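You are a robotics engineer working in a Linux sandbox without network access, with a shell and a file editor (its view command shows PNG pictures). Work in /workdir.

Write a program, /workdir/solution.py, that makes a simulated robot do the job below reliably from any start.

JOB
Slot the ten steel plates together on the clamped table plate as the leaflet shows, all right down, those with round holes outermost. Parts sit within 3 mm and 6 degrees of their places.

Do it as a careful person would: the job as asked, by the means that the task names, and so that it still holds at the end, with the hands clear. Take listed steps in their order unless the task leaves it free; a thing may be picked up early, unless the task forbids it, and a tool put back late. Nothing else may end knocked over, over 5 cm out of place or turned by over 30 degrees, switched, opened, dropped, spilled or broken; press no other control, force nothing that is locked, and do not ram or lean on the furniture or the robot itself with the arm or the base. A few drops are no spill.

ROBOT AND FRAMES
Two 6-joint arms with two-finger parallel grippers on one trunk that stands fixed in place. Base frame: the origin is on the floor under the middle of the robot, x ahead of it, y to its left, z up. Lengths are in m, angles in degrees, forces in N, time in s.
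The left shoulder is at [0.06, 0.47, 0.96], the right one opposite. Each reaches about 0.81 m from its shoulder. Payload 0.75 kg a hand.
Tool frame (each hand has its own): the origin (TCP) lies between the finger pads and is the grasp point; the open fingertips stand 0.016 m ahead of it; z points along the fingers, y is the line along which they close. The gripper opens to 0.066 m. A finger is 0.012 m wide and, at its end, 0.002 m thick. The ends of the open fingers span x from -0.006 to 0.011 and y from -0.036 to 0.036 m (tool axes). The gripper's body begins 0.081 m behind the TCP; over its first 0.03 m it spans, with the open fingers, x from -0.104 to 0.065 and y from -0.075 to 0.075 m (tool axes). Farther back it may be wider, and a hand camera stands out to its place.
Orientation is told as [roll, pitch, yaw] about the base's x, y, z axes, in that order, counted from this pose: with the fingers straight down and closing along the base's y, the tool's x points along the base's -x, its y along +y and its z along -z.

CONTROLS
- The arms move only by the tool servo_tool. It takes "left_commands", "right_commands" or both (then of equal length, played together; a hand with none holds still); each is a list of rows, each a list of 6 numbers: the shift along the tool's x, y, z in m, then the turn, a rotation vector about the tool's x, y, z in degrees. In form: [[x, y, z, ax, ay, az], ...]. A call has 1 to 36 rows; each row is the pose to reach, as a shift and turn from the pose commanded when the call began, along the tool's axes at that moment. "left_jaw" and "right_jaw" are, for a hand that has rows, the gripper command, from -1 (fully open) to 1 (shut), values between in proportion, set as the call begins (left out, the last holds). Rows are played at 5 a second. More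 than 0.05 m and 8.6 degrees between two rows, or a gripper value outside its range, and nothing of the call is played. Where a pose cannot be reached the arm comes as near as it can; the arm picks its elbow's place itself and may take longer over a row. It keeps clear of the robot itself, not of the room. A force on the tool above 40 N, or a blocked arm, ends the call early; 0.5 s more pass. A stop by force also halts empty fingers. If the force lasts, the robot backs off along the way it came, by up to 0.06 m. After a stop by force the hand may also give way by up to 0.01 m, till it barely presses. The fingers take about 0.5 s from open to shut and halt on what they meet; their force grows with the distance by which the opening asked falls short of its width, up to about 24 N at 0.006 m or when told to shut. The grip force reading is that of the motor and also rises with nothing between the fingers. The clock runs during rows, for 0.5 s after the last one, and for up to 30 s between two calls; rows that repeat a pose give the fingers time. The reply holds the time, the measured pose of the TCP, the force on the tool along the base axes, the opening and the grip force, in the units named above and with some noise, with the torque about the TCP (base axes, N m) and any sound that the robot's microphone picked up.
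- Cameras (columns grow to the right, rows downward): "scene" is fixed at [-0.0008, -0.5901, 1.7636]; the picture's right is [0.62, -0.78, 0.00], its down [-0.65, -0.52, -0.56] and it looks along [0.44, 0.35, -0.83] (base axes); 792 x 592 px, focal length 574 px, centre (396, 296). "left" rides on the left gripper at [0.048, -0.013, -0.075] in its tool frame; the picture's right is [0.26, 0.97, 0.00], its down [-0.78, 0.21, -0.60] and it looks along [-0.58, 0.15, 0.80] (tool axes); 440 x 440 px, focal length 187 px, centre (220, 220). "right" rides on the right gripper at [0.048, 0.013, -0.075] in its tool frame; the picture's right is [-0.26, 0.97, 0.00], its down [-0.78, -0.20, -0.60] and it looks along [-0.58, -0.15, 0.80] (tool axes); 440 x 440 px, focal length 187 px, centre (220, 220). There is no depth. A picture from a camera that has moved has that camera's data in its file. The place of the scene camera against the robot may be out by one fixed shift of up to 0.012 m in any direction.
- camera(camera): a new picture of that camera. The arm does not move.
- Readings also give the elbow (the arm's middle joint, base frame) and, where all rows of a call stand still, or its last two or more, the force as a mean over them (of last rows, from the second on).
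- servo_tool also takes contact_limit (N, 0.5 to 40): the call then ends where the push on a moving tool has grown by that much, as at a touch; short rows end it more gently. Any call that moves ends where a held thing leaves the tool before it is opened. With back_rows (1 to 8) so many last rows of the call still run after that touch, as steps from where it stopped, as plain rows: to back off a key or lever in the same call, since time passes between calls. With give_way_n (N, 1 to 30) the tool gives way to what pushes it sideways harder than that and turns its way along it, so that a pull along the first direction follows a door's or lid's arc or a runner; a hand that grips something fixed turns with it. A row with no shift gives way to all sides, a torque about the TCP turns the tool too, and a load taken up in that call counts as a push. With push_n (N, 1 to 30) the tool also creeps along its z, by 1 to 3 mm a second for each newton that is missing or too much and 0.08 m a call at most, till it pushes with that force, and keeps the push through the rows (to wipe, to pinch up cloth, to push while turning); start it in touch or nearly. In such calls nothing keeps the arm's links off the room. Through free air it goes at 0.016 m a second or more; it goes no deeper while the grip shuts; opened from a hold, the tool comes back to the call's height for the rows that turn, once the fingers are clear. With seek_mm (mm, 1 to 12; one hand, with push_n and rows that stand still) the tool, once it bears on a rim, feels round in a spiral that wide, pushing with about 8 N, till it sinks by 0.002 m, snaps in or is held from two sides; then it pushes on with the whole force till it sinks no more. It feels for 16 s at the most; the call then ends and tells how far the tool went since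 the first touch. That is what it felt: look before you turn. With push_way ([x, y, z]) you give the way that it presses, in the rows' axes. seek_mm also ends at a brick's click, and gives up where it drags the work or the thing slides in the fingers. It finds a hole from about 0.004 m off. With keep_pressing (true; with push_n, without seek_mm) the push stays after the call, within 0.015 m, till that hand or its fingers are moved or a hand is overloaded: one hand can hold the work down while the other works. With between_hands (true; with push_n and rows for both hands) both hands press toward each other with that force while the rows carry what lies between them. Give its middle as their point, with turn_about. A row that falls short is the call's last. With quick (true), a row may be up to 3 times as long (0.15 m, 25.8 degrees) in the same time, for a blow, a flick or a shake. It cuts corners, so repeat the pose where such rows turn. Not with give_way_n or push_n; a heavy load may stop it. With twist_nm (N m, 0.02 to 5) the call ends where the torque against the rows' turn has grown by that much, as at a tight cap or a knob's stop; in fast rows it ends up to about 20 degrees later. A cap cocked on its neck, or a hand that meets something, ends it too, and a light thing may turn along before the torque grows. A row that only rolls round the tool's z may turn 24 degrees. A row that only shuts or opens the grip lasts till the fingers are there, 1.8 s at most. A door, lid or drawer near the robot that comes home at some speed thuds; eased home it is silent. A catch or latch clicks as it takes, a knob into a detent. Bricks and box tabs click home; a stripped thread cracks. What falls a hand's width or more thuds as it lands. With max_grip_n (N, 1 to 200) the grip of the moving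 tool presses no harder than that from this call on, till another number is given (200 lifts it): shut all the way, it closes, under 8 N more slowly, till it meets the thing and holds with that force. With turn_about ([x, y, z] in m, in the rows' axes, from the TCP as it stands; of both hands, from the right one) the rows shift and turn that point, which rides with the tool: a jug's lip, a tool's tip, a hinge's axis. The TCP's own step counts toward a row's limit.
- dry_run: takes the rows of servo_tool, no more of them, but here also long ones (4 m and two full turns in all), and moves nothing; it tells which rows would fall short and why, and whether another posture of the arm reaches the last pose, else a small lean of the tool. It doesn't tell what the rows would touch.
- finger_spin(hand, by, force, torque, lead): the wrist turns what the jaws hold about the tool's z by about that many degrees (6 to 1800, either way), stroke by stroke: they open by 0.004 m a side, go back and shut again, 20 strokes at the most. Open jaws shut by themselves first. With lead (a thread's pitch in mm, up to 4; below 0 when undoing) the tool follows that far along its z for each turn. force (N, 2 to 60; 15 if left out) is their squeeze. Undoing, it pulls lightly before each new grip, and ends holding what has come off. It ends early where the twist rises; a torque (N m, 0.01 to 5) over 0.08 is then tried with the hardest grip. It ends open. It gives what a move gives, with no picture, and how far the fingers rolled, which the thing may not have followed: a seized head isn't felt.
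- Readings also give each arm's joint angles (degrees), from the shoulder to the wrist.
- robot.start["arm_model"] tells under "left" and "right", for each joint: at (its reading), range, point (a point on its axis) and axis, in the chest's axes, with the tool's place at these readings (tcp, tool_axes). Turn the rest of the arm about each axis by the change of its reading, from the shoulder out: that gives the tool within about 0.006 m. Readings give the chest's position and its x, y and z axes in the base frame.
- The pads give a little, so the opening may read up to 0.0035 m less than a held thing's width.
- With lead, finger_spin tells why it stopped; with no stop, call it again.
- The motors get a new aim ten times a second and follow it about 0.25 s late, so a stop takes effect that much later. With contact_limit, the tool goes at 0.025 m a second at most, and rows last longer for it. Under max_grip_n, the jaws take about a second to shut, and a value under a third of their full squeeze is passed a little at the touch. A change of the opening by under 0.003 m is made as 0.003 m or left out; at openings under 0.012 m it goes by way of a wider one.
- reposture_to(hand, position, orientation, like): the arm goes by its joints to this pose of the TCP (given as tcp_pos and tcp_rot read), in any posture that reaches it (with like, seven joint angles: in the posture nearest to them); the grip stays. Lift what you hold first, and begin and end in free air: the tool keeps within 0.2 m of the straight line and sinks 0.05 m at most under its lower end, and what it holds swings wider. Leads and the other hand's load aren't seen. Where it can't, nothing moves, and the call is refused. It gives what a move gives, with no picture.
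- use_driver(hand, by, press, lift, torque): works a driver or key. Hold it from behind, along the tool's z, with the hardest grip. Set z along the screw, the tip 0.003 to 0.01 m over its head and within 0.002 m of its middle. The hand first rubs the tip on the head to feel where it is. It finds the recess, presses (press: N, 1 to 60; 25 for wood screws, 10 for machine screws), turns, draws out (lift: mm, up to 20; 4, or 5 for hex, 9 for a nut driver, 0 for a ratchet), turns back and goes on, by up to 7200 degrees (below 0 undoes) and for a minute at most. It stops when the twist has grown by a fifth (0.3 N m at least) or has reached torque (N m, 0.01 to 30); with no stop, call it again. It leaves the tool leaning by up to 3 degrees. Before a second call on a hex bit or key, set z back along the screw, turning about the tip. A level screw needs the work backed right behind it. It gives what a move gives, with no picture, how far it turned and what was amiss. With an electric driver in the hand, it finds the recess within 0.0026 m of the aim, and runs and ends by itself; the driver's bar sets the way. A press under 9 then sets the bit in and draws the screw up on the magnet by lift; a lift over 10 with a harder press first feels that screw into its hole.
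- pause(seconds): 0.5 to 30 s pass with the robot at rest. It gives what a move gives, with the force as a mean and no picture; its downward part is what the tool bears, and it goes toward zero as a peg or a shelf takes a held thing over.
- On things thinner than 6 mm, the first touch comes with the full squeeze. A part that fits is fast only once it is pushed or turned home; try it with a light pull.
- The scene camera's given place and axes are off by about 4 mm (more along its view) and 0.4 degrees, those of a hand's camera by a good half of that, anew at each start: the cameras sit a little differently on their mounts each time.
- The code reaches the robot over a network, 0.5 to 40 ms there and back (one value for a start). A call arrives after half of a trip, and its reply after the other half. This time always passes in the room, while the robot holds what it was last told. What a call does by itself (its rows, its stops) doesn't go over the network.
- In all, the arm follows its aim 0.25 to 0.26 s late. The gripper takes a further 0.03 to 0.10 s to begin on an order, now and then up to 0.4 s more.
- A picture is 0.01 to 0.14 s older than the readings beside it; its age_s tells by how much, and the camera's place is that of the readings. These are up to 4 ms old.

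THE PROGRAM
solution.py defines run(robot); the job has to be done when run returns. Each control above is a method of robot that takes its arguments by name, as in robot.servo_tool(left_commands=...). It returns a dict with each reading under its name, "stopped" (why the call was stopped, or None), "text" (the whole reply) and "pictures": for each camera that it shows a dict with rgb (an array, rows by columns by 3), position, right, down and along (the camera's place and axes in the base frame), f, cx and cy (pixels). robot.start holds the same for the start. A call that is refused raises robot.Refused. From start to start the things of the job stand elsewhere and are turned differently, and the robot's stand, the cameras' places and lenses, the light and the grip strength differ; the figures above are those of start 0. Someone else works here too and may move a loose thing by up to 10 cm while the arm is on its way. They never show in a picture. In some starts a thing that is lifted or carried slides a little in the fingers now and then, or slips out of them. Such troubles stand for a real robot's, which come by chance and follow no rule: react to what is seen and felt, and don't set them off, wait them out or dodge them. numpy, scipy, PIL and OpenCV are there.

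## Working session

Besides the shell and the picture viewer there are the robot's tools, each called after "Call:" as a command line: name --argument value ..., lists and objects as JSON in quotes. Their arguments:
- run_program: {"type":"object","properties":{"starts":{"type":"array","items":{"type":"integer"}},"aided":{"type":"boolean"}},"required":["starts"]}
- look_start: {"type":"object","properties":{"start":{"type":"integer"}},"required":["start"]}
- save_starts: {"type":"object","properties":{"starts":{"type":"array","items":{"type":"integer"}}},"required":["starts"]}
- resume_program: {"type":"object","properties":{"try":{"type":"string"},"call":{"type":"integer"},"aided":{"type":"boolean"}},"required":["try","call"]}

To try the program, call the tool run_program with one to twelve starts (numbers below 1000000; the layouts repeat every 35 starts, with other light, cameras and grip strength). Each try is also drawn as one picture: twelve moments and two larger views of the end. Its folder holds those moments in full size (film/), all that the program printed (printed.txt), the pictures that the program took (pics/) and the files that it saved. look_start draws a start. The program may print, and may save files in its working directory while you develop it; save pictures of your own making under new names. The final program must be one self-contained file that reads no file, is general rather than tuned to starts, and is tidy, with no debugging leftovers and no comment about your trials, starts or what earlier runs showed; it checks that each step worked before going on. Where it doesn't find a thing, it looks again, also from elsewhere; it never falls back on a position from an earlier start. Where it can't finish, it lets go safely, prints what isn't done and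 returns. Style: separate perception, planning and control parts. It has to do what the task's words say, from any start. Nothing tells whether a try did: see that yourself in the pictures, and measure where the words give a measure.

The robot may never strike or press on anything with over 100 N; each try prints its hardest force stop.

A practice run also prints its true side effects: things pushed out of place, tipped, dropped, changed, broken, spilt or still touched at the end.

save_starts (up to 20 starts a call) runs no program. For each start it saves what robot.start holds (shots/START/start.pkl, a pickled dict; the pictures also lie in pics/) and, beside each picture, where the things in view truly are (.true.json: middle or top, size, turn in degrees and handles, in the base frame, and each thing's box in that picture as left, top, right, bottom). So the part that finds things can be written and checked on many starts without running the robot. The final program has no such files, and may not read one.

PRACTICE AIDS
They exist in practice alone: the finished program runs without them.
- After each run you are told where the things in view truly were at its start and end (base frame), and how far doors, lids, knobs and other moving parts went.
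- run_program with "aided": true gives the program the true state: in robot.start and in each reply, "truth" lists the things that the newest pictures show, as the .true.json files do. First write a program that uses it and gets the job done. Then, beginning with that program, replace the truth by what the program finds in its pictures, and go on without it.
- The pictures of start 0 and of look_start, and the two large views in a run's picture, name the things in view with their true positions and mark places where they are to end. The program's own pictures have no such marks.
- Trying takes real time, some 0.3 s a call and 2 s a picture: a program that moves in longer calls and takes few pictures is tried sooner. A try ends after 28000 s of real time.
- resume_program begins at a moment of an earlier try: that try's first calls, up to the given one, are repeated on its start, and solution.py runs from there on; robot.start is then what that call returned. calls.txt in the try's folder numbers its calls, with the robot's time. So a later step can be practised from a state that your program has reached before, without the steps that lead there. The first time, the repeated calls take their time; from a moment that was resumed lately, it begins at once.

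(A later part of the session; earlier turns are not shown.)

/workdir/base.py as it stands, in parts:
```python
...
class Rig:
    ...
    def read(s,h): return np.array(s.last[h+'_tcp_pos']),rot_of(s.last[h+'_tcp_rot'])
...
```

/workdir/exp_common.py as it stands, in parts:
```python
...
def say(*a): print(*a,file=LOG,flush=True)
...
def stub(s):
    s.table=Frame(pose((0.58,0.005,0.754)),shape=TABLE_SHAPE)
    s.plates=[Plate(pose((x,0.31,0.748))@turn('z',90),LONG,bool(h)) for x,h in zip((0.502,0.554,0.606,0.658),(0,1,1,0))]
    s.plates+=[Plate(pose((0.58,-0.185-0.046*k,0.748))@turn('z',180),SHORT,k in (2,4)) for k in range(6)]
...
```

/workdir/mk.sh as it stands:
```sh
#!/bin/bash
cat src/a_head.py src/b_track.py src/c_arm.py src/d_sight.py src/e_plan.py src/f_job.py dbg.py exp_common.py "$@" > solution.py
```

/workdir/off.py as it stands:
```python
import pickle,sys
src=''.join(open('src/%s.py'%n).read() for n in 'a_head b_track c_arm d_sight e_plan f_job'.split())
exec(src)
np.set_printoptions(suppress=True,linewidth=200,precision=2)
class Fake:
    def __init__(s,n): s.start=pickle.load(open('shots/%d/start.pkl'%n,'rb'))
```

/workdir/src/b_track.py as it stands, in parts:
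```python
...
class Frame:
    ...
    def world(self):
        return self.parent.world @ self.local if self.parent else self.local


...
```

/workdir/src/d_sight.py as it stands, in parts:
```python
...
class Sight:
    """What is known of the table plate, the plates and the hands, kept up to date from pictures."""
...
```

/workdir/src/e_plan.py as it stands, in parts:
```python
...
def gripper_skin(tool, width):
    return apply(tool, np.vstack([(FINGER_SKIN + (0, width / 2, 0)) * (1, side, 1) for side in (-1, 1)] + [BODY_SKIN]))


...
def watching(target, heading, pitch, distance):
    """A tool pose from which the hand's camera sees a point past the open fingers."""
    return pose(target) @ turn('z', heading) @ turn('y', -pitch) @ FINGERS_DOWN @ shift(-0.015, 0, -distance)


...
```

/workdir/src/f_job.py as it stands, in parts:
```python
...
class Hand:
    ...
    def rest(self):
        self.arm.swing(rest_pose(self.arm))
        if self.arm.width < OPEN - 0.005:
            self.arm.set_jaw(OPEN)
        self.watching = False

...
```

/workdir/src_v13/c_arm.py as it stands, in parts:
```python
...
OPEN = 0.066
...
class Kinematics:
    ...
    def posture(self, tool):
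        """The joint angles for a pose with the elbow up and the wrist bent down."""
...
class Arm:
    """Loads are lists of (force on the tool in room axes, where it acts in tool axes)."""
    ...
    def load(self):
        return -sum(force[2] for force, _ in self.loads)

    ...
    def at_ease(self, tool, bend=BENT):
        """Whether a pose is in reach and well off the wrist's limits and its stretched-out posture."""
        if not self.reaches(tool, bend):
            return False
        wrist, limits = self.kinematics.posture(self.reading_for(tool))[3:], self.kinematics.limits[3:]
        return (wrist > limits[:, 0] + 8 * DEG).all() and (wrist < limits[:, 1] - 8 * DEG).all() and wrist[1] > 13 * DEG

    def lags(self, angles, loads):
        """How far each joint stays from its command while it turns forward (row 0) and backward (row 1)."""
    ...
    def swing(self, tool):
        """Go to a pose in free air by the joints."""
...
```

```bash
cd /workdir; cat an5.py; cat > an9.py <<'E'
exec(open('off.py').read())
import glob
rows=[]
for d in sorted(glob.glob('runs/01[1-5]_*')):
    try: D=pickle.load(open(d+'/data.pkl','rb'))
    except Exception as e: continue
    n=int(d.split('start')[1]); r=Fake(n); A={h:Arm(r,h) for h in('left','right')}
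    for k,x in enumerate(D):
        a=A[x['hand']]; lg=a.lags(x['q'],x['loads']); lag=x['q']-x['cmd']
        P=np.array([x['q0']]+list(x['path'])); v=np.abs(np.diff(P,axis=0))
        rows.append(dict(run=d[5:],k=k,hand=x['hand'],q=np.degrees(x['q']),way=x['way'],lag=np.degrees(lag),lo=np.degrees(lg[0]),hi=np.degrees(lg[1]),load=-sum(f[2] for f,_ in x['loads']),held=len(x['loads']),v=np.degrees(v[-1]),dq=np.degrees(x['goal']-x['q0']),miss=np.degrees(x['q']-x['goal']),bias=np.degrees(x['bias'])))
pickle.dump(rows,open('rows.pkl','wb')); print(len(rows))
for j in range(6):
  print('joint',j)
  for name,sel in (('free',lambda r:not r['held']),('held',lambda r:r['held'] and r['load']>2),):
   for lo,hi in ((0,36),(36,48),(48,200)):
    out=[]
    for w in (1,-1):
      for a,b in ((0.04,1),(1,3),(3,99)):
        S=[r for r in rows if sel(r) and lo<=r['q'][2]<hi and r['way'][j]==w and a<abs(r['dq'][j])<=b]
        e=np.array([r['lag'][j]-(r['lo'][j] if w>0 else r['hi'][j]) for r in S])
        out.append('%3d %5.2f %4.2f'%(len(e),np.median(e),1.48*np.median(np.abs(e-np.median(e)))) if len(e)>2 else ' '*14)
    S=[r for r in rows if sel(r) and lo<=r['q'][2]<hi]
    print(name,lo,' | '.join(out),' band %.2f'%np.mean([r['hi'][j]-r['lo'][j] for r in S]))
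E
python3 an9.py
```

```text
import pickle,sys,numpy as np
np.set_printoptions(suppress=True,linewidth=220,precision=2)
D=pickle.load(open(sys.argv[1],'rb'))
for d in D[int(sys.argv[2]):int(sys.argv[3])]:
    g=np.degrees
    print(d['hand'][0],'q',g(d['q']).round(0),'want',g(d['goal']-d['q0']).round(1),'err',g(d['q']-d['goal']).round(2),'lag',g(d['q']-d['cmd']).round(2),'F',d['F'],'L%.0f'%-sum(f[2] for f,_ in d['loads']))
984
joint 0
free 0  32  0.01 0.06 |                |                |  22 -0.00 0.06 |                |   7  0.06 0.06  band 0.26
free 36  27 -0.00 0.08 |   5 -0.02 0.04 |                |  46  0.01 0.06 |                |   5  0.07 0.01  band 0.26
free 48  60 -0.00 0.08 |   3  0.03 0.05 |                |  49  0.03 0.06 |                |  39 -0.01 0.13  band 0.26
held 0  39 -0.01 0.07 |                |  41  0.05 0.07 |  42  0.01 0.06 |   4  0.05 0.11 |                 band 0.26
held 36  18 -0.02 0.05 |                |  17 -0.04 0.08 |  10  0.03 0.05 |                |                 band 0.26
held 48  62 -0.02 0.09 |   4 -0.08 0.04 |  19  0.02 0.10 |  29  0.01 0.04 |                |   3 -0.05 0.25  band 0.26
joint 1
free 0                |   4  0.31 0.31 |   7  0.26 0.24 |                |  16 -0.08 0.15 |  18 -0.02 0.40  band 2.65
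free 36   4 -0.09 0.27 |  25 -0.07 0.27 |  23 -0.17 0.27 |   4  0.31 0.21 |   9 -0.05 0.22 |  15  0.14 0.35  band 2.58
free 48   4 -0.06 0.02 |  71 -0.13 0.14 |  61 -0.12 0.14 |                |                |  51 -0.00 0.18  band 2.28
held 0   5  0.30 0.62 |                |  18 -0.22 0.81 |                |                |                 band 3.13
held 36                |   6  0.07 0.16 |  20 -0.14 0.34 |                |                |                 band 3.10
held 48  43 -0.06 0.09 |  14 -0.07 0.21 |  27 -0.17 0.16 |  11  0.01 0.05 |  10  0.21 0.27 |  51  0.12 0.19  band 2.78
joint 2
free 0   6 -0.07 0.17 |   3 -0.17 0.57 |                |  22 -0.26 0.39 |  34 -0.20 0.64 |  13  0.17 0.34  band 0.78
free 36  19 -0.04 0.42 |  17  0.13 0.58 |   3 -0.09 0.62 |  25 -0.03 0.61 |  27 -0.02 0.69 |   8  0.22 0.41  band 0.75
free 48  51  0.08 0.23 |  19 -0.10 0.29 |  42  0.15 0.35 |  46  0.09 0.19 |  33  0.04 0.28 |   8  0.17 0.56  band 0.70
held 0  21  0.15 0.64 |  28 -0.25 0.72 |  25  0.04 0.48 |  14 -0.32 0.76 |  12 -0.95 1.06 |  56  0.06 0.96  band 0.96
held 36   3 -0.13 0.11 |   8  0.01 0.63 |   6 -0.24 0.12 |   9 -0.53 0.24 |   4 -0.02 0.41 |  17  0.19 0.49  band 0.97
held 48  62  0.03 0.23 |  29 -0.01 0.38 |  16  0.10 0.36 |  64 -0.14 0.30 |  17 -0.15 0.40 |  20  0.10 0.52  band 0.88
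joint 3
free 0  12 -0.02 0.12 |   3 -0.24 0.01 |   7  0.04 0.14 |   8 -0.11 0.16 |  43 -0.01 0.20 |   7 -0.05 0.20  band 0.30
free 36  23  0.01 0.11 |  27 -0.01 0.18 |   4  0.04 0.03 |  11 -0.16 0.09 |  20 -0.03 0.19 |  11  0.01 0.07  band 0.35
free 48  41  0.00 0.22 |  33 -0.07 0.21 |  44  0.09 0.22 |   9 -0.24 0.32 |  35  0.12 0.29 |  47  0.00 0.58  band 0.31
held 0  44  0.16 0.19 |  14  0.20 0.16 |  11  0.07 0.12 |  38 -0.21 0.13 |  18 -0.19 0.17 |  23 -0.13 0.26  band 0.56
held 36  10  0.11 0.11 |   6  0.07 0.05 |   6  0.12 0.24 |   9 -0.04 0.08 |                |  16  0.03 0.29  band 0.51
held 48  46  0.03 0.25 |  11  0.11 0.22 |  25  0.02 0.37 |  72 -0.18 0.19 |  38 -0.18 0.20 |  14  0.01 0.21  band 0.50
joint 4
free 0   5 -0.17 0.10 |   5 -0.32 0.56 |  42 -0.13 0.36 |                |  10  0.06 0.33 |  18  0.12 0.20  band 0.45
free 36   5 -0.23 0.54 |   7  0.27 0.24 |  23  0.01 0.46 |   4 -0.15 0.12 |  29  0.09 0.51 |  32 -0.05 0.41  band 0.40
free 48   7  0.05 0.19 |   4  0.02 0.11 |  48 -0.03 0.23 |  20 -0.04 0.28 |  72 -0.04 0.24 |  60 -0.05 0.25  band 0.40
held 0  19 -0.07 0.61 |   6 -0.58 0.32 |  43 -0.01 0.55 |  14 -0.38 0.28 |  14 -0.25 0.31 |  58 -0.26 0.53  band 0.58
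held 36   8 -0.04 0.41 |   4 -0.33 0.48 |   6 -0.00 0.46 |   7 -0.37 0.12 |   5 -0.56 0.24 |  20 -0.38 0.32  band 0.66
held 48  31 -0.06 0.20 |  27  0.13 0.31 |  47  0.05 0.25 |  51 -0.22 0.31 |  20 -0.15 0.20 |  29 -0.40 0.23  band 0.54
joint 5
free 0  11  0.12 0.25 |  31 -0.02 0.19 |   9 -0.03 0.15 |   7  0.03 0.18 |  15  0.12 0.26 |   9 -0.08 0.42  band 0.30
free 36   7  0.04 0.13 |  17 -0.01 0.16 |   4  0.05 0.29 |  12 -0.17 0.21 |  37 -0.01 0.26 |  22 -0.01 0.25  band 0.30
free 48  11  0.09 0.11 |  19 -0.11 0.39 |  52 -0.20 0.50 |  23 -0.04 0.31 |  43 -0.00 0.33 |  63  0.04 0.28  band 0.30
held 0  16  0.02 0.17 |                |  74 -0.02 0.33 |  20 -0.06 0.29 |  27  0.11 0.18 |  17 -0.09 0.21  band 0.31
held 36   8  0.17 0.06 |   3 -0.26 0.48 |  16 -0.10 0.23 |  12 -0.06 0.34 |   3  0.03 0.00 |   8  0.04 0.19  band 0.31
held 48  47  0.08 0.25 |  40  0.01 0.31 |  38  0.02 0.19 |  36 -0.11 0.28 |  17  0.05 0.38 |  30 -0.10 0.28  band 0.31
```

```bash
cd /workdir; ls runs/015_start10/pics | head; cat mont.py; python3 mont.py v/a.png 3 1.0 $(ls runs/015_start10/pics/*.png | sed -n 4,6p) $(ls runs/014_start7/pics/*.png | sed -n 4,6p); cat util.py
```

```text
000_left.json
000_left.png
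000_right.json
000_right.png
000_scene.json
000_scene.png
003_scene.json
003_scene.png
004_left.json
004_left.png
import sys
from PIL import Image, ImageDraw
def mont(files,out,cols=2,scale=2,rot=False):
    ims=[]
    for f in files:
        im=Image.open(f).convert('RGB') if isinstance(f,str) else Image.fromarray(f)
        if rot and im.size[0]==im.size[1]: im=im.rotate(180)
        im=im.resize((int(im.size[0]*scale),int(im.size[1]*scale)),Image.BICUBIC)
        if isinstance(f,str): ImageDraw.Draw(im).text((3,3),f.split('/')[-1],fill=(255,0,255))
        ims.append(im)
    w=max(i.size[0] for i in ims); h=max(i.size[1] for i in ims); rows=(len(ims)+cols-1)//cols
    M=Image.new('RGB',(w*cols,h*rows))
    for k,i in enumerate(ims): M.paste(i,((k%cols)*w,(k//cols)*h))
    M.save(out)
if __name__=='__main__':
    mont(sys.argv[4:],sys.argv[1],int(sys.argv[2]),float(sys.argv[3]),True)
import pickle,json,os,numpy as np,cv2
def load(s): return pickle.load(open(f'/workdir/shots/{s}/start.pkl','rb'))
def ray(p,u,v): return np.array(p['along'])+np.array(p['right'])*(u-p['cx'])/p['f']+np.array(p['down'])*(v-p['cy'])/p['f']
def hit(p,u,v,z):
    r=ray(p,u,v); o=np.array(p['position']); return o+r*(z-o[2])/r[2]
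def proj(p,X):
    d=np.asarray(X,float)-np.array(p['position']); z=d@np.array(p['along'])
    return np.stack([p['cx']+p['f']*(d@np.array(p['right']))/z,p['cy']+p['f']*(d@np.array(p['down']))/z],-1)
def ortho(p,z,x0,x1,y0,y1,res):
    xs=np.arange(x1,x0,-res); ys=np.arange(y1,y0,-res)
    X,Y=np.meshgrid(xs,ys,indexing='ij')
    uv=proj(p,np.stack([X,Y,np.full_like(X,z)],-1)).astype(np.float32)-0.5
    return cv2.remap(p['rgb'],uv[...,0],uv[...,1],cv2.INTER_CUBIC)
```

View /workdir/v/a.png

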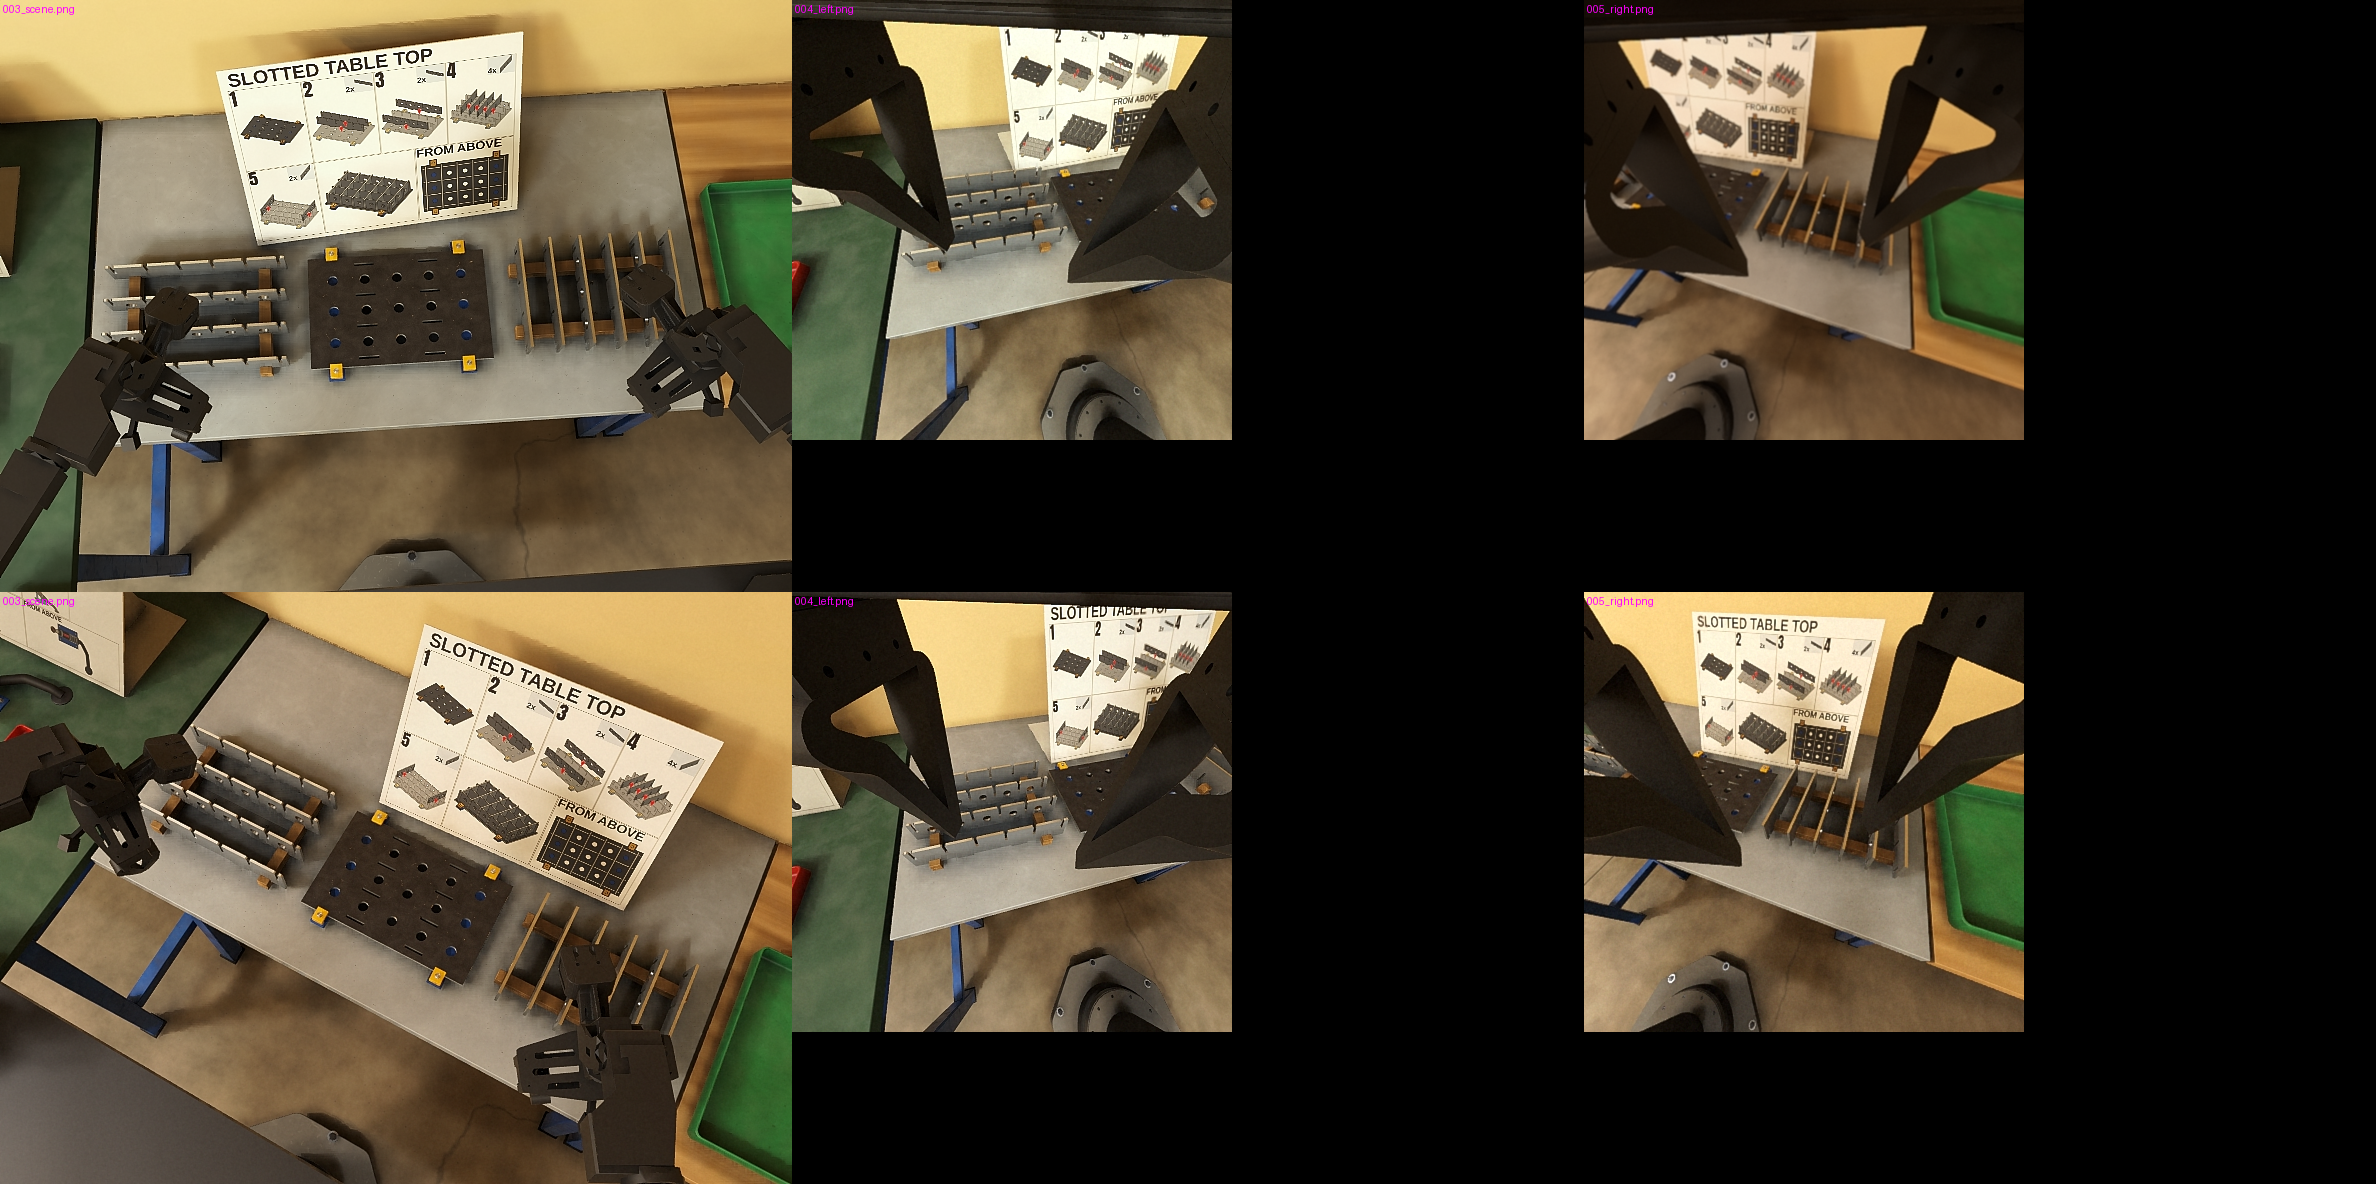

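```bash
cd /workdir; python3 - <<'E'
import pickle,numpy as np
np.set_printoptions(suppress=True,linewidth=200,precision=2)
for s in range(35):
    d=pickle.load(open(f'shots/{s}/start.pkl','rb')); p=d['pictures']['scene']
    print(s,np.array(p['position']),int(p['f']),np.array(d['left_tcp_pos']),np.array(d['right_tcp_pos']),end=' | ' if s%2==0 else '\n')
E
```

```text
0 [-0.   -0.59  1.76] 573 [0.33 0.13 1.01] [ 0.31 -0.74  1.04] | 1 [0.08 0.75 1.94] 761 [0.34 0.11 1.03] [ 0.31 -0.74  1.01]
2 [0.28 0.13 1.79] 751 [0.33 0.14 1.05] [ 0.41 -0.24  1.03] | 3 [0.25 0.26 1.9 ] 813 [0.35 0.69 1.01] [ 0.36 -0.21  0.98]
4 [ 0.07 -0.72  1.85] 813 [0.33 0.12 1.05] [ 0.37 -0.19  1.02] | 5 [ 0.11 -0.08  1.92] 813 [0.28 0.09 1.08] [ 0.31 -0.74  1.04]
6 [ 0.23 -0.72  1.77] 737 [0.34 0.1  1.02] [ 0.3  -0.74  0.98] | 7 [ 0.23 -0.17  1.78] 722 [0.28 0.07 1.07] [ 0.31 -0.18  1.08]
8 [ 0.31 -0.67  1.5 ] 583 [0.34 0.11 1.05] [ 0.32 -0.16  1.03] | 9 [0.22 0.03 1.94] 813 [0.28 0.07 1.06] [ 0.3  -0.74  0.98]
10 [0.22 0.04 1.94] 813 [0.34 0.1  1.03] [ 0.3  -0.74  1.  ] | 11 [0.25 0.21 1.76] 738 [0.34 0.09 1.04] [ 0.42 -0.27  1.02]
12 [0.28 0.07 1.81] 786 [0.28 0.07 1.06] [ 0.37 -0.19  1.03] | 13 [0.26 0.08 1.79] 739 [0.34 0.09 1.04] [ 0.36 -0.21  1.02]
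14 [ 0.15 -0.22  2.1 ] 813 [0.34 0.12 1.03] [ 0.36 -0.21  1.04] | 15 [ 0.23 -0.03  1.78] 761 [0.33 0.12 1.  ] [ 0.35 -0.23  1.07]
16 [ 0.03 -0.47  2.22] 813 [0.28 0.07 1.05] [ 0.31 -0.74  1.03] | 17 [ 0.23 -0.46  1.91] 740 [0.34 0.1  1.02] [ 0.31 -0.74  1.04]
18 [0.28 0.21 1.79] 737 [0.28 0.08 1.08] [ 0.42 -0.26  1.03] | 19 [ 0.18 -0.53  1.57] 639 [0.33 0.13 1.05] [ 0.36 -0.21  1.02]
20 [ 0.29 -0.    1.8 ] 761 [0.39 0.14 0.98] [ 0.4  -0.23  1.  ] | 21 [0.28 0.01 1.81] 771 [0.34 0.08 0.98] [ 0.31 -0.17  1.05]
22 [0.24 0.23 1.76] 746 [0.33 0.12 1.02] [ 0.38 -0.25  1.03] | 23 [0.27 0.14 1.79] 737 [0.33 0.13 1.03] [ 0.36 -0.21  1.02]
24 [ 0.1  -0.08  1.92] 813 [0.33 0.12 1.02] [ 0.31 -0.74  1.05] | 25 [ 0.1  -0.87  1.59] 539 [0.33 0.13 1.  ] [ 0.3  -0.74  0.98]
26 [0.07 0.9  1.99] 740 [0.35 0.69 1.01] [ 0.32 -0.15  1.04] | 27 [ 0.25 -0.07  1.95] 813 [0.34 0.1  1.  ] [ 0.3  -0.74  0.97]
28 [ 0.14 -0.78  1.72] 790 [0.27 0.1  1.07] [ 0.31 -0.74  1.04] | 29 [0.26 0.2  1.77] 754 [0.33 0.12 1.05] [ 0.41 -0.27  1.04]
30 [ 0.24 -0.2   1.77] 680 [0.28 0.06 1.05] [ 0.32 -0.15  1.03] | 31 [0.09 0.3  2.1 ] 813 [0.28 0.08 1.07] [ 0.4  -0.27  1.01]
32 [ 0.2  -0.35  1.92] 813 [0.39 0.16 0.95] [ 0.3  -0.74  1.  ] | 33 [0.3  0.22 1.78] 701 [0.33 0.12 1.03] [ 0.38 -0.19  1.02]
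34 [0.23 0.17 1.78] 742 [0.34 0.1  1.04] [ 0.39 -0.23  1.03] | 
```

```bash
cd /workdir; cat > exp10.py <<'E'
def run2(robot):
    L,R=Arm(robot,'left'),Arm(robot,'right'); S=Sight(robot,[L,R]); stub(S)
    HL,HR=Hand(L,S),Hand(R,S)
    HL.rest(); HR.rest()
    robot.camera(camera='scene')
    for H in (HL,HR):
        a=H.arm
        for heading,aside in ((0,0.22),(45,0.30),(-35,0.28)):
            T=watching(S.table.world[:3,3]+(0,a.side*aside,0.03),-a.side*heading,20,0.19)
            say(a.hand,heading,a.at_ease(T),np.degrees(a.kinematics.posture(T)))
            a.swing(T); robot.camera(camera=a.hand)
        H.rest()
E
cat > t6.py <<'E'
exec(open('off.py').read())
r=Fake(2); L,R=Arm(r,'left'),Arm(r,'right')
for a in (L,R):
  for heading,aside in ((0,0.22),(45,0.30),(-35,0.28)):
    T=watching(np.array((0.58,0.005,0.754))+(0,a.side*aside,0.03),-a.side*heading,20,0.19)
    print(a.hand,heading,a.at_ease(T),np.degrees(a.kinematics.posture(T)),T[:3,3],gripper_skin(T,OPEN).max(0))
E
python3 t6.py; ./mk.sh exp10.py
```

```text
left 0 True [ 31.44  23.67  77.   -11.57  62.6   35.22] [0.53 0.23 0.97] [0.6  0.3  1.17]
left 45 True [ 10.51  18.46  85.12  12.84  60.39 -39.32] [0.54 0.34 0.97] [0.61 0.43 1.17]
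left -35 True [ 30.95  28.45  69.24 -18.85  74.73  69.7 ] [0.54 0.26 0.97] [0.61 0.32 1.17]
right 0 True [ 32.46  24.75  75.28 -11.82  63.43  36.18] [ 0.53 -0.21  0.97] [ 0.6  -0.14  1.17]
right 45 True [ 11.77  18.84  84.54  12.43  60.31 -37.9 ] [ 0.54 -0.33  0.97] [ 0.61 -0.26  1.17]
right -35 True [ 31.94  29.59  67.34 -18.9   75.75  70.41] [ 0.54 -0.25  0.97] [ 0.61 -0.15  1.17]
```

Call:
run_program --starts '[0,1,8,14,16,19,25,26,28,31,67,68]' --aided true

```text
start 0: the program ran to its end; ended at 17 s after 17 calls; force stops 0; side effects: none; picture: runs/021_start0/film.png
truly, at the start (base frame, m): long holed plate middle [0.606, 0.31, 0.77], turned -90.0 degrees; long plain rib middle [0.502, 0.31, 0.77], turned -90.0 degrees; long plain rib middle [0.658, 0.31, 0.77], turned -90.0 degrees; long holed plate middle [0.554, 0.31, 0.77], turned -90.0 degrees; short holed plate middle [0.58, -0.277, 0.773], turned 0.0 degrees; short plain rib middle [0.58, -0.185, 0.773], turned 0.0 degrees; short plain rib middle [0.58, -0.231, 0.773], turned 0.0 degrees; short plain rib middle [0.58, -0.323, 0.773], turned 0.0 degrees; short plain rib middle [0.58, -0.415, 0.773], turned 0.0 degrees; short holed plate middle [0.58, -0.369, 0.773], turned 0.0 degrees; green tray middle [0.6, -0.625, 0.757], turned -90.0 degrees
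truly, at the end (base frame, m): long holed plate middle [0.606, 0.31, 0.77], turned -90.0 degrees; long plain rib middle [0.502, 0.31, 0.77], turned -90.0 degrees; long plain rib middle [0.658, 0.31, 0.77], turned -90.0 degrees; long holed plate middle [0.554, 0.31, 0.77], turned -90.0 degrees; short holed plate middle [0.58, -0.277, 0.773], turned 0.0 degrees; short plain rib middle [0.58, -0.185, 0.773], turned 0.0 degrees; short plain rib middle [0.58, -0.231, 0.773], turned 0.0 degrees; short plain rib middle [0.58, -0.323, 0.773], turned 0.0 degrees; short plain rib middle [0.58, -0.415, 0.773], turned 0.0 degrees; short holed plate middle [0.58, -0.369, 0.773], turned 0.0 degrees

start 1: the program ran to its end; ended at 17 s after 17 calls; force stops 0; side effects: none; picture: runs/021_start1/film.png
truly, at the start (base frame, m): long holed plate middle [0.606, 0.31, 0.77], turned -90.0 degrees; long plain rib middle [0.502, 0.31, 0.77], turned -90.0 degrees; long plain rib middle [0.658, 0.31, 0.77], turned -90.0 degrees; long holed plate middle [0.554, 0.31, 0.77], turned -90.0 degrees; short holed plate middle [0.58, -0.277, 0.773], turned 0.0 degrees; short plain rib middle [0.58, -0.185, 0.773], turned 0.0 degrees; short plain rib middle [0.58, -0.231, 0.773], turned 0.0 degrees; short plain rib middle [0.58, -0.323, 0.773], turned 0.0 degrees; short plain rib middle [0.58, -0.415, 0.773], turned 0.0 degrees; short holed plate middle [0.58, -0.369, 0.773], turned 0.0 degrees; green tray middle [0.6, -0.625, 0.757], turned -90.0 degrees
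truly, at the end (base frame, m): long holed plate middle [0.606, 0.31, 0.77], turned -90.0 degrees; long plain rib middle [0.502, 0.31, 0.77], turned -90.0 degrees; long plain rib middle [0.658, 0.31, 0.77], turned -90.0 degrees; long holed plate middle [0.554, 0.31, 0.77], turned -90.0 degrees; short holed plate middle [0.58, -0.277, 0.773], turned 0.0 degrees; short plain rib middle [0.58, -0.185, 0.773], turned 0.0 degrees; short plain rib middle [0.58, -0.231, 0.773], turned 0.0 degrees; short plain rib middle [0.58, -0.323, 0.773], turned 0.0 degrees; short plain rib middle [0.58, -0.415, 0.773], turned 0.0 degrees; short holed plate middle [0.58, -0.369, 0.773], turned 0.0 degrees; red tray middle [0.48, 0.67, 0.752], turned -90.0 degrees

start 8: the program ran to its end; ended at 16 s after 17 calls; force stops 0; side effects: none; picture: runs/021_start8/film.png
truly, at the start (base frame, m): long holed plate middle [0.606, 0.31, 0.77], turned -90.0 degrees; long plain rib middle [0.502, 0.31, 0.77], turned -90.0 degrees; long plain rib middle [0.658, 0.31, 0.77], turned -90.0 degrees; long holed plate middle [0.554, 0.31, 0.77], turned -90.0 degrees; short holed plate middle [0.58, -0.277, 0.773], turned 0.0 degrees; short plain rib middle [0.58, -0.185, 0.773], turned 0.0 degrees; short plain rib middle [0.58, -0.231, 0.773], turned 0.0 degrees; short plain rib middle [0.58, -0.323, 0.773], turned 0.0 degrees; short plain rib middle [0.58, -0.415, 0.773], turned 0.0 degrees; short holed plate middle [0.58, -0.369, 0.773], turned 0.0 degrees
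truly, at the end (base frame, m): long holed plate middle [0.606, 0.31, 0.77], turned -90.0 degrees; long plain rib middle [0.502, 0.31, 0.77], turned -90.0 degrees; long plain rib middle [0.658, 0.31, 0.77], turned -90.0 degrees; long holed plate middle [0.554, 0.31, 0.77], turned -90.0 degrees; short holed plate middle [0.58, -0.277, 0.773], turned 0.0 degrees; short plain rib middle [0.58, -0.185, 0.773], turned 0.0 degrees; short plain rib middle [0.58, -0.231, 0.773], turned 0.0 degrees; short plain rib middle [0.58, -0.323, 0.773], turned 0.0 degrees; short plain rib middle [0.58, -0.415, 0.773], turned 0.0 degrees; short holed plate middle [0.58, -0.369, 0.773], turned 0.0 degrees

start 14: the program ran to its end; ended at 17 s after 17 calls; force stops 0; side effects: none; picture: runs/021_start14/film.png
truly, at the start (base frame, m): long holed plate middle [0.606, 0.31, 0.77], turned -90.0 degrees; long plain rib middle [0.502, 0.31, 0.77], turned -90.0 degrees; long plain rib middle [0.658, 0.31, 0.77], turned -90.0 degrees; long holed plate middle [0.554, 0.31, 0.77], turned -90.0 degrees; short holed plate middle [0.58, -0.277, 0.773], turned 0.0 degrees; short plain rib middle [0.58, -0.185, 0.773], turned 0.0 degrees; short plain rib middle [0.58, -0.231, 0.773], turned 0.0 degrees; short plain rib middle [0.58, -0.323, 0.773], turned 0.0 degrees; short plain rib middle [0.58, -0.415, 0.773], turned 0.0 degrees; short holed plate middle [0.58, -0.369, 0.773], turned 0.0 degrees
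truly, at the end (base frame, m): long holed plate middle [0.606, 0.31, 0.77], turned -90.0 degrees; long plain rib middle [0.502, 0.31, 0.77], turned -90.0 degrees; long plain rib middle [0.658, 0.31, 0.77], turned -90.0 degrees; long holed plate middle [0.554, 0.31, 0.77], turned -90.0 degrees; short holed plate middle [0.58, -0.277, 0.773], turned 0.0 degrees; short plain rib middle [0.58, -0.185, 0.773], turned 0.0 degrees; short plain rib middle [0.58, -0.231, 0.773], turned 0.0 degrees; short plain rib middle [0.58, -0.323, 0.773], turned 0.0 degrees; short plain rib middle [0.58, -0.415, 0.773], turned 0.0 degrees; short holed plate middle [0.58, -0.369, 0.773], turned 0.0 degrees; red tray middle [0.48, 0.67, 0.752], turned -90.0 degrees

start 16: the program ran to its end; ended at 17 s after 17 calls; force stops 0; side effects: none; picture: runs/021_start16/film.png
truly, at the start (base frame, m): long holed plate middle [0.606, 0.31, 0.77], turned -90.0 degrees; long plain rib middle [0.502, 0.31, 0.77], turned -90.0 degrees; long plain rib middle [0.658, 0.31, 0.77], turned -90.0 degrees; long holed plate middle [0.554, 0.31, 0.77], turned -90.0 degrees; short holed plate middle [0.58, -0.277, 0.773], turned 0.0 degrees; short plain rib middle [0.58, -0.185, 0.773], turned 0.0 degrees; short plain rib middle [0.58, -0.231, 0.773], turned 0.0 degrees; short plain rib middle [0.58, -0.323, 0.773], turned 0.0 degrees; short plain rib middle [0.58, -0.415, 0.773], turned 0.0 degrees; short holed plate middle [0.58, -0.369, 0.773], turned 0.0 degrees; green tray middle [0.6, -0.625, 0.757], turned -90.0 degrees
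truly, at the end (base frame, m): long holed plate middle [0.606, 0.31, 0.77], turned -90.0 degrees; long plain rib middle [0.502, 0.31, 0.77], turned -90.0 degrees; long plain rib middle [0.658, 0.31, 0.77], turned -90.0 degrees; long holed plate middle [0.554, 0.31, 0.77], turned -90.0 degrees; short holed plate middle [0.58, -0.277, 0.773], turned 0.0 degrees; short plain rib middle [0.58, -0.185, 0.773], turned 0.0 degrees; short plain rib middle [0.58, -0.231, 0.773], turned 0.0 degrees; short plain rib middle [0.58, -0.323, 0.773], turned 0.0 degrees; short plain rib middle [0.58, -0.415, 0.773], turned 0.0 degrees; short holed plate middle [0.58, -0.369, 0.773], turned 0.0 degrees

start 19: the program ran to its end; ended at 16 s after 17 calls; force stops 0; side effects: none; picture: runs/021_start19/film.png
truly, at the start (base frame, m): long holed plate middle [0.606, 0.31, 0.77], turned -90.0 degrees; long plain rib middle [0.502, 0.31, 0.77], turned -90.0 degrees; long plain rib middle [0.658, 0.31, 0.77], turned -90.0 degrees; long holed plate middle [0.554, 0.31, 0.77], turned -90.0 degrees; short holed plate middle [0.58, -0.277, 0.773], turned 0.0 degrees; short plain rib middle [0.58, -0.185, 0.773], turned 0.0 degrees; short plain rib middle [0.58, -0.231, 0.773], turned 0.0 degrees; short plain rib middle [0.58, -0.323, 0.773], turned 0.0 degrees; short plain rib middle [0.58, -0.415, 0.773], turned 0.0 degrees; short holed plate middle [0.58, -0.369, 0.773], turned 0.0 degrees
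truly, at the end (base frame, m): long holed plate middle [0.606, 0.31, 0.77], turned -90.0 degrees; long plain rib middle [0.502, 0.31, 0.77], turned -90.0 degrees; long plain rib middle [0.658, 0.31, 0.77], turned -90.0 degrees; long holed plate middle [0.554, 0.31, 0.77], turned -90.0 degrees; short holed plate middle [0.58, -0.277, 0.773], turned 0.0 degrees; short plain rib middle [0.58, -0.185, 0.773], turned 0.0 degrees; short plain rib middle [0.58, -0.231, 0.773], turned 0.0 degrees; short plain rib middle [0.58, -0.323, 0.773], turned 0.0 degrees; short plain rib middle [0.58, -0.415, 0.773], turned 0.0 degrees; short holed plate middle [0.58, -0.369, 0.773], turned 0.0 degrees; red tray middle [0.48, 0.67, 0.752], turned -90.0 degrees

start 25: the program ran to its end; ended at 17 s after 17 calls; force stops 0; side effects: none; picture: runs/021_start25/film.png
truly, at the start (base frame, m): long holed plate middle [0.606, 0.31, 0.77], turned -90.0 degrees; long plain rib middle [0.502, 0.31, 0.77], turned -90.0 degrees; long plain rib middle [0.658, 0.31, 0.77], turned -90.0 degrees; long holed plate middle [0.554, 0.31, 0.77], turned -90.0 degrees; short holed plate middle [0.58, -0.277, 0.773], turned 0.0 degrees; short plain rib middle [0.58, -0.185, 0.773], turned 0.0 degrees; short plain rib middle [0.58, -0.231, 0.773], turned 0.0 degrees; short plain rib middle [0.58, -0.323, 0.773], turned 0.0 degrees; short plain rib middle [0.58, -0.415, 0.773], turned 0.0 degrees; short holed plate middle [0.58, -0.369, 0.773], turned 0.0 degrees; green tray middle [0.6, -0.625, 0.757], turned -90.0 degrees
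truly, at the end (base frame, m): long holed plate middle [0.606, 0.31, 0.77], turned -90.0 degrees; long plain rib middle [0.502, 0.31, 0.77], turned -90.0 degrees; long plain rib middle [0.658, 0.31, 0.77], turned -90.0 degrees; long holed plate middle [0.554, 0.31, 0.77], turned -90.0 degrees; short holed plate middle [0.58, -0.277, 0.773], turned 0.0 degrees; short plain rib middle [0.58, -0.185, 0.773], turned 0.0 degrees; short plain rib middle [0.58, -0.231, 0.773], turned 0.0 degrees; short plain rib middle [0.58, -0.323, 0.773], turned 0.0 degrees; short plain rib middle [0.58, -0.415, 0.773], turned 0.0 degrees; short holed plate middle [0.58, -0.369, 0.773], turned 0.0 degrees; red tray middle [0.48, 0.67, 0.752], turned -90.0 degrees

start 26: the program ran to its end; ended at 17 s after 17 calls; force stops 0; side effects: none; picture: runs/021_start26/film.png
truly, at the start (base frame, m): long holed plate middle [0.606, 0.31, 0.77], turned -90.0 degrees; long plain rib middle [0.502, 0.31, 0.77], turned -90.0 degrees; long plain rib middle [0.658, 0.31, 0.77], turned -90.0 degrees; long holed plate middle [0.554, 0.31, 0.77], turned -90.0 degrees; short holed plate middle [0.58, -0.277, 0.773], turned 0.0 degrees; short plain rib middle [0.58, -0.185, 0.773], turned 0.0 degrees; short plain rib middle [0.58, -0.231, 0.773], turned 0.0 degrees; short plain rib middle [0.58, -0.323, 0.773], turned 0.0 degrees; short plain rib middle [0.58, -0.415, 0.773], turned 0.0 degrees; short holed plate middle [0.58, -0.369, 0.773], turned 0.0 degrees; copper contact tip middle [0.45, 0.82, 0.927], turned -90.0 degrees; silver nozzle middle [0.45, 0.82, 0.897], turned -90.0 degrees; red tray middle [0.48, 0.67, 0.752], turned -90.0 degrees; burnt insulator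 middle [0.43, 0.93, 0.746], turned -90.0 degrees
truly, at the end (base frame, m): long holed plate middle [0.606, 0.31, 0.77], turned -90.0 degrees; long plain rib middle [0.502, 0.31, 0.77], turned -90.0 degrees; long plain rib middle [0.658, 0.31, 0.77], turned -90.0 degrees; long holed plate middle [0.554, 0.31, 0.77], turned -90.0 degrees; short holed plate middle [0.58, -0.277, 0.773], turned 0.0 degrees; short plain rib middle [0.58, -0.185, 0.773], turned 0.0 degrees; short plain rib middle [0.58, -0.231, 0.773], turned 0.0 degrees; short plain rib middle [0.58, -0.323, 0.773], turned 0.0 degrees; short plain rib middle [0.58, -0.415, 0.773], turned 0.0 degrees; short holed plate middle [0.58, -0.369, 0.773], turned 0.0 degrees; red tray middle [0.48, 0.67, 0.752], turned -90.0 degrees

start 28: the program ran to its end; ended at 17 s after 17 calls; force stops 0; side effects: none; picture: runs/021_start28/film.png
truly, at the start (base frame, m): long holed plate middle [0.606, 0.31, 0.77], turned -90.0 degrees; long plain rib middle [0.502, 0.31, 0.77], turned -90.0 degrees; long plain rib middle [0.658, 0.31, 0.77], turned -90.0 degrees; long holed plate middle [0.554, 0.31, 0.77], turned -90.0 degrees; short holed plate middle [0.58, -0.277, 0.773], turned 0.0 degrees; short plain rib middle [0.58, -0.185, 0.773], turned 0.0 degrees; short plain rib middle [0.58, -0.231, 0.773], turned 0.0 degrees; short plain rib middle [0.58, -0.323, 0.773], turned 0.0 degrees; short plain rib middle [0.58, -0.415, 0.773], turned 0.0 degrees; short holed plate middle [0.58, -0.369, 0.773], turned 0.0 degrees; green tray middle [0.6, -0.625, 0.757], turned -90.0 degrees
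truly, at the end (base frame, m): long holed plate middle [0.606, 0.31, 0.77], turned -90.0 degrees; long plain rib middle [0.502, 0.31, 0.77], turned -90.0 degrees; long plain rib middle [0.658, 0.31, 0.77], turned -90.0 degrees; long holed plate middle [0.554, 0.31, 0.77], turned -90.0 degrees; short holed plate middle [0.58, -0.277, 0.773], turned 0.0 degrees; short plain rib middle [0.58, -0.185, 0.773], turned 0.0 degrees; short plain rib middle [0.58, -0.231, 0.773], turned 0.0 degrees; short plain rib middle [0.58, -0.323, 0.773], turned 0.0 degrees; short plain rib middle [0.58, -0.415, 0.773], turned 0.0 degrees; short holed plate middle [0.58, -0.369, 0.773], turned 0.0 degrees; red tray middle [0.48, 0.67, 0.752], turned -90.0 degrees

start 31: the program ran to its end; ended at 16 s after 17 calls; force stops 0; side effects: none; picture: runs/021_start31/film.png
truly, at the start (base frame, m): long holed plate middle [0.606, 0.31, 0.77], turned -90.0 degrees; long plain rib middle [0.502, 0.31, 0.77], turned -90.0 degrees; long plain rib middle [0.658, 0.31, 0.77], turned -90.0 degrees; long holed plate middle [0.554, 0.31, 0.77], turned -90.0 degrees; short holed plate middle [0.58, -0.277, 0.773], turned 0.0 degrees; short plain rib middle [0.58, -0.185, 0.773], turned 0.0 degrees; short plain rib middle [0.58, -0.231, 0.773], turned 0.0 degrees; short plain rib middle [0.58, -0.323, 0.773], turned 0.0 degrees; short plain rib middle [0.58, -0.415, 0.773], turned 0.0 degrees; short holed plate middle [0.58, -0.369, 0.773], turned 0.0 degrees
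truly, at the end (base frame, m): long holed plate middle [0.606, 0.31, 0.77], turned -90.0 degrees; long plain rib middle [0.502, 0.31, 0.77], turned -90.0 degrees; long plain rib middle [0.658, 0.31, 0.77], turned -90.0 degrees; long holed plate middle [0.554, 0.31, 0.77], turned -90.0 degrees; short holed plate middle [0.58, -0.277, 0.773], turned 0.0 degrees; short plain rib middle [0.58, -0.185, 0.773], turned 0.0 degrees; short plain rib middle [0.58, -0.231, 0.773], turned 0.0 degrees; short plain rib middle [0.58, -0.323, 0.773], turned 0.0 degrees; short plain rib middle [0.58, -0.415, 0.773], turned 0.0 degrees; short holed plate middle [0.58, -0.369, 0.773], turned 0.0 degrees; red tray middle [0.48, 0.67, 0.752], turned -90.0 degrees

start 67: the program ran to its end; ended at 16 s after 17 calls; force stops 0; side effects: none; picture: runs/021_start67/film.png
truly, at the start (base frame, m): long holed plate middle [0.606, 0.31, 0.77], turned -90.0 degrees; long plain rib middle [0.502, 0.31, 0.77], turned -90.0 degrees; long plain rib middle [0.658, 0.31, 0.77], turned -90.0 degrees; long holed plate middle [0.554, 0.31, 0.77], turned -90.0 degrees; short holed plate middle [0.58, -0.277, 0.773], turned 0.0 degrees; short plain rib middle [0.58, -0.185, 0.773], turned 0.0 degrees; short plain rib middle [0.58, -0.231, 0.773], turned 0.0 degrees; short plain rib middle [0.58, -0.323, 0.773], turned 0.0 degrees; short plain rib middle [0.58, -0.415, 0.773], turned 0.0 degrees; short holed plate middle [0.58, -0.369, 0.773], turned 0.0 degrees
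truly, at the end (base frame, m): long holed plate middle [0.606, 0.31, 0.77], turned -90.0 degrees; long plain rib middle [0.502, 0.31, 0.77], turned -90.0 degrees; long plain rib middle [0.658, 0.31, 0.77], turned -90.0 degrees; long holed plate middle [0.554, 0.31, 0.77], turned -90.0 degrees; short holed plate middle [0.58, -0.277, 0.773], turned 0.0 degrees; short plain rib middle [0.58, -0.185, 0.773], turned 0.0 degrees; short plain rib middle [0.58, -0.231, 0.773], turned 0.0 degrees; short plain rib middle [0.58, -0.323, 0.773], turned 0.0 degrees; short plain rib middle [0.58, -0.415, 0.773], turned 0.0 degrees; short holed plate middle [0.58, -0.369, 0.773], turned 0.0 degrees; green tray middle [0.6, -0.625, 0.757], turned -90.0 degrees; red tray middle [0.48, 0.67, 0.752], turned -90.0 degrees

start 68: the program ran to its end; ended at 17 s after 17 calls; force stops 0; side effects: none; picture: runs/021_start68/film.png
truly, at the start (base frame, m): long holed plate middle [0.606, 0.31, 0.77], turned -90.0 degrees; long plain rib middle [0.502, 0.31, 0.77], turned -90.0 degrees; long plain rib middle [0.658, 0.31, 0.77], turned -90.0 degrees; long holed plate middle [0.554, 0.31, 0.77], turned -90.0 degrees; short holed plate middle [0.58, -0.277, 0.773], turned 0.0 degrees; short plain rib middle [0.58, -0.185, 0.773], turned 0.0 degrees; short plain rib middle [0.58, -0.231, 0.773], turned 0.0 degrees; short plain rib middle [0.58, -0.323, 0.773], turned 0.0 degrees; short plain rib middle [0.58, -0.415, 0.773], turned 0.0 degrees; short holed plate middle [0.58, -0.369, 0.773], turned 0.0 degrees
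truly, at the end (base frame, m): long holed plate middle [0.606, 0.31, 0.77], turned -90.0 degrees; long plain rib middle [0.502, 0.31, 0.77], turned -90.0 degrees; long plain rib middle [0.658, 0.31, 0.77], turned -90.0 degrees; long holed plate middle [0.554, 0.31, 0.77], turned -90.0 degrees; short holed plate middle [0.58, -0.277, 0.773], turned 0.0 degrees; short plain rib middle [0.58, -0.185, 0.773], turned 0.0 degrees; short plain rib middle [0.58, -0.231, 0.773], turned 0.0 degrees; short plain rib middle [0.58, -0.323, 0.773], turned 0.0 degrees; short plain rib middle [0.58, -0.415, 0.773], turned 0.0 degrees; short holed plate middle [0.58, -0.369, 0.773], turned 0.0 degrees
```

```bash
cd /workdir; ls runs/021_start8/pics | grep png | tr '\n' ' '; python3 mont.py v/a.png 6 0.75 $(for s in 8 25 67; do ls runs/021_start$s/pics/*.png | tail -6; done)
```

```text
000_left.png 000_right.png 000_scene.png 003_scene.png 005_left.png 007_left.png 010_left.png 013_right.png 015_right.png 018_right.png 
```

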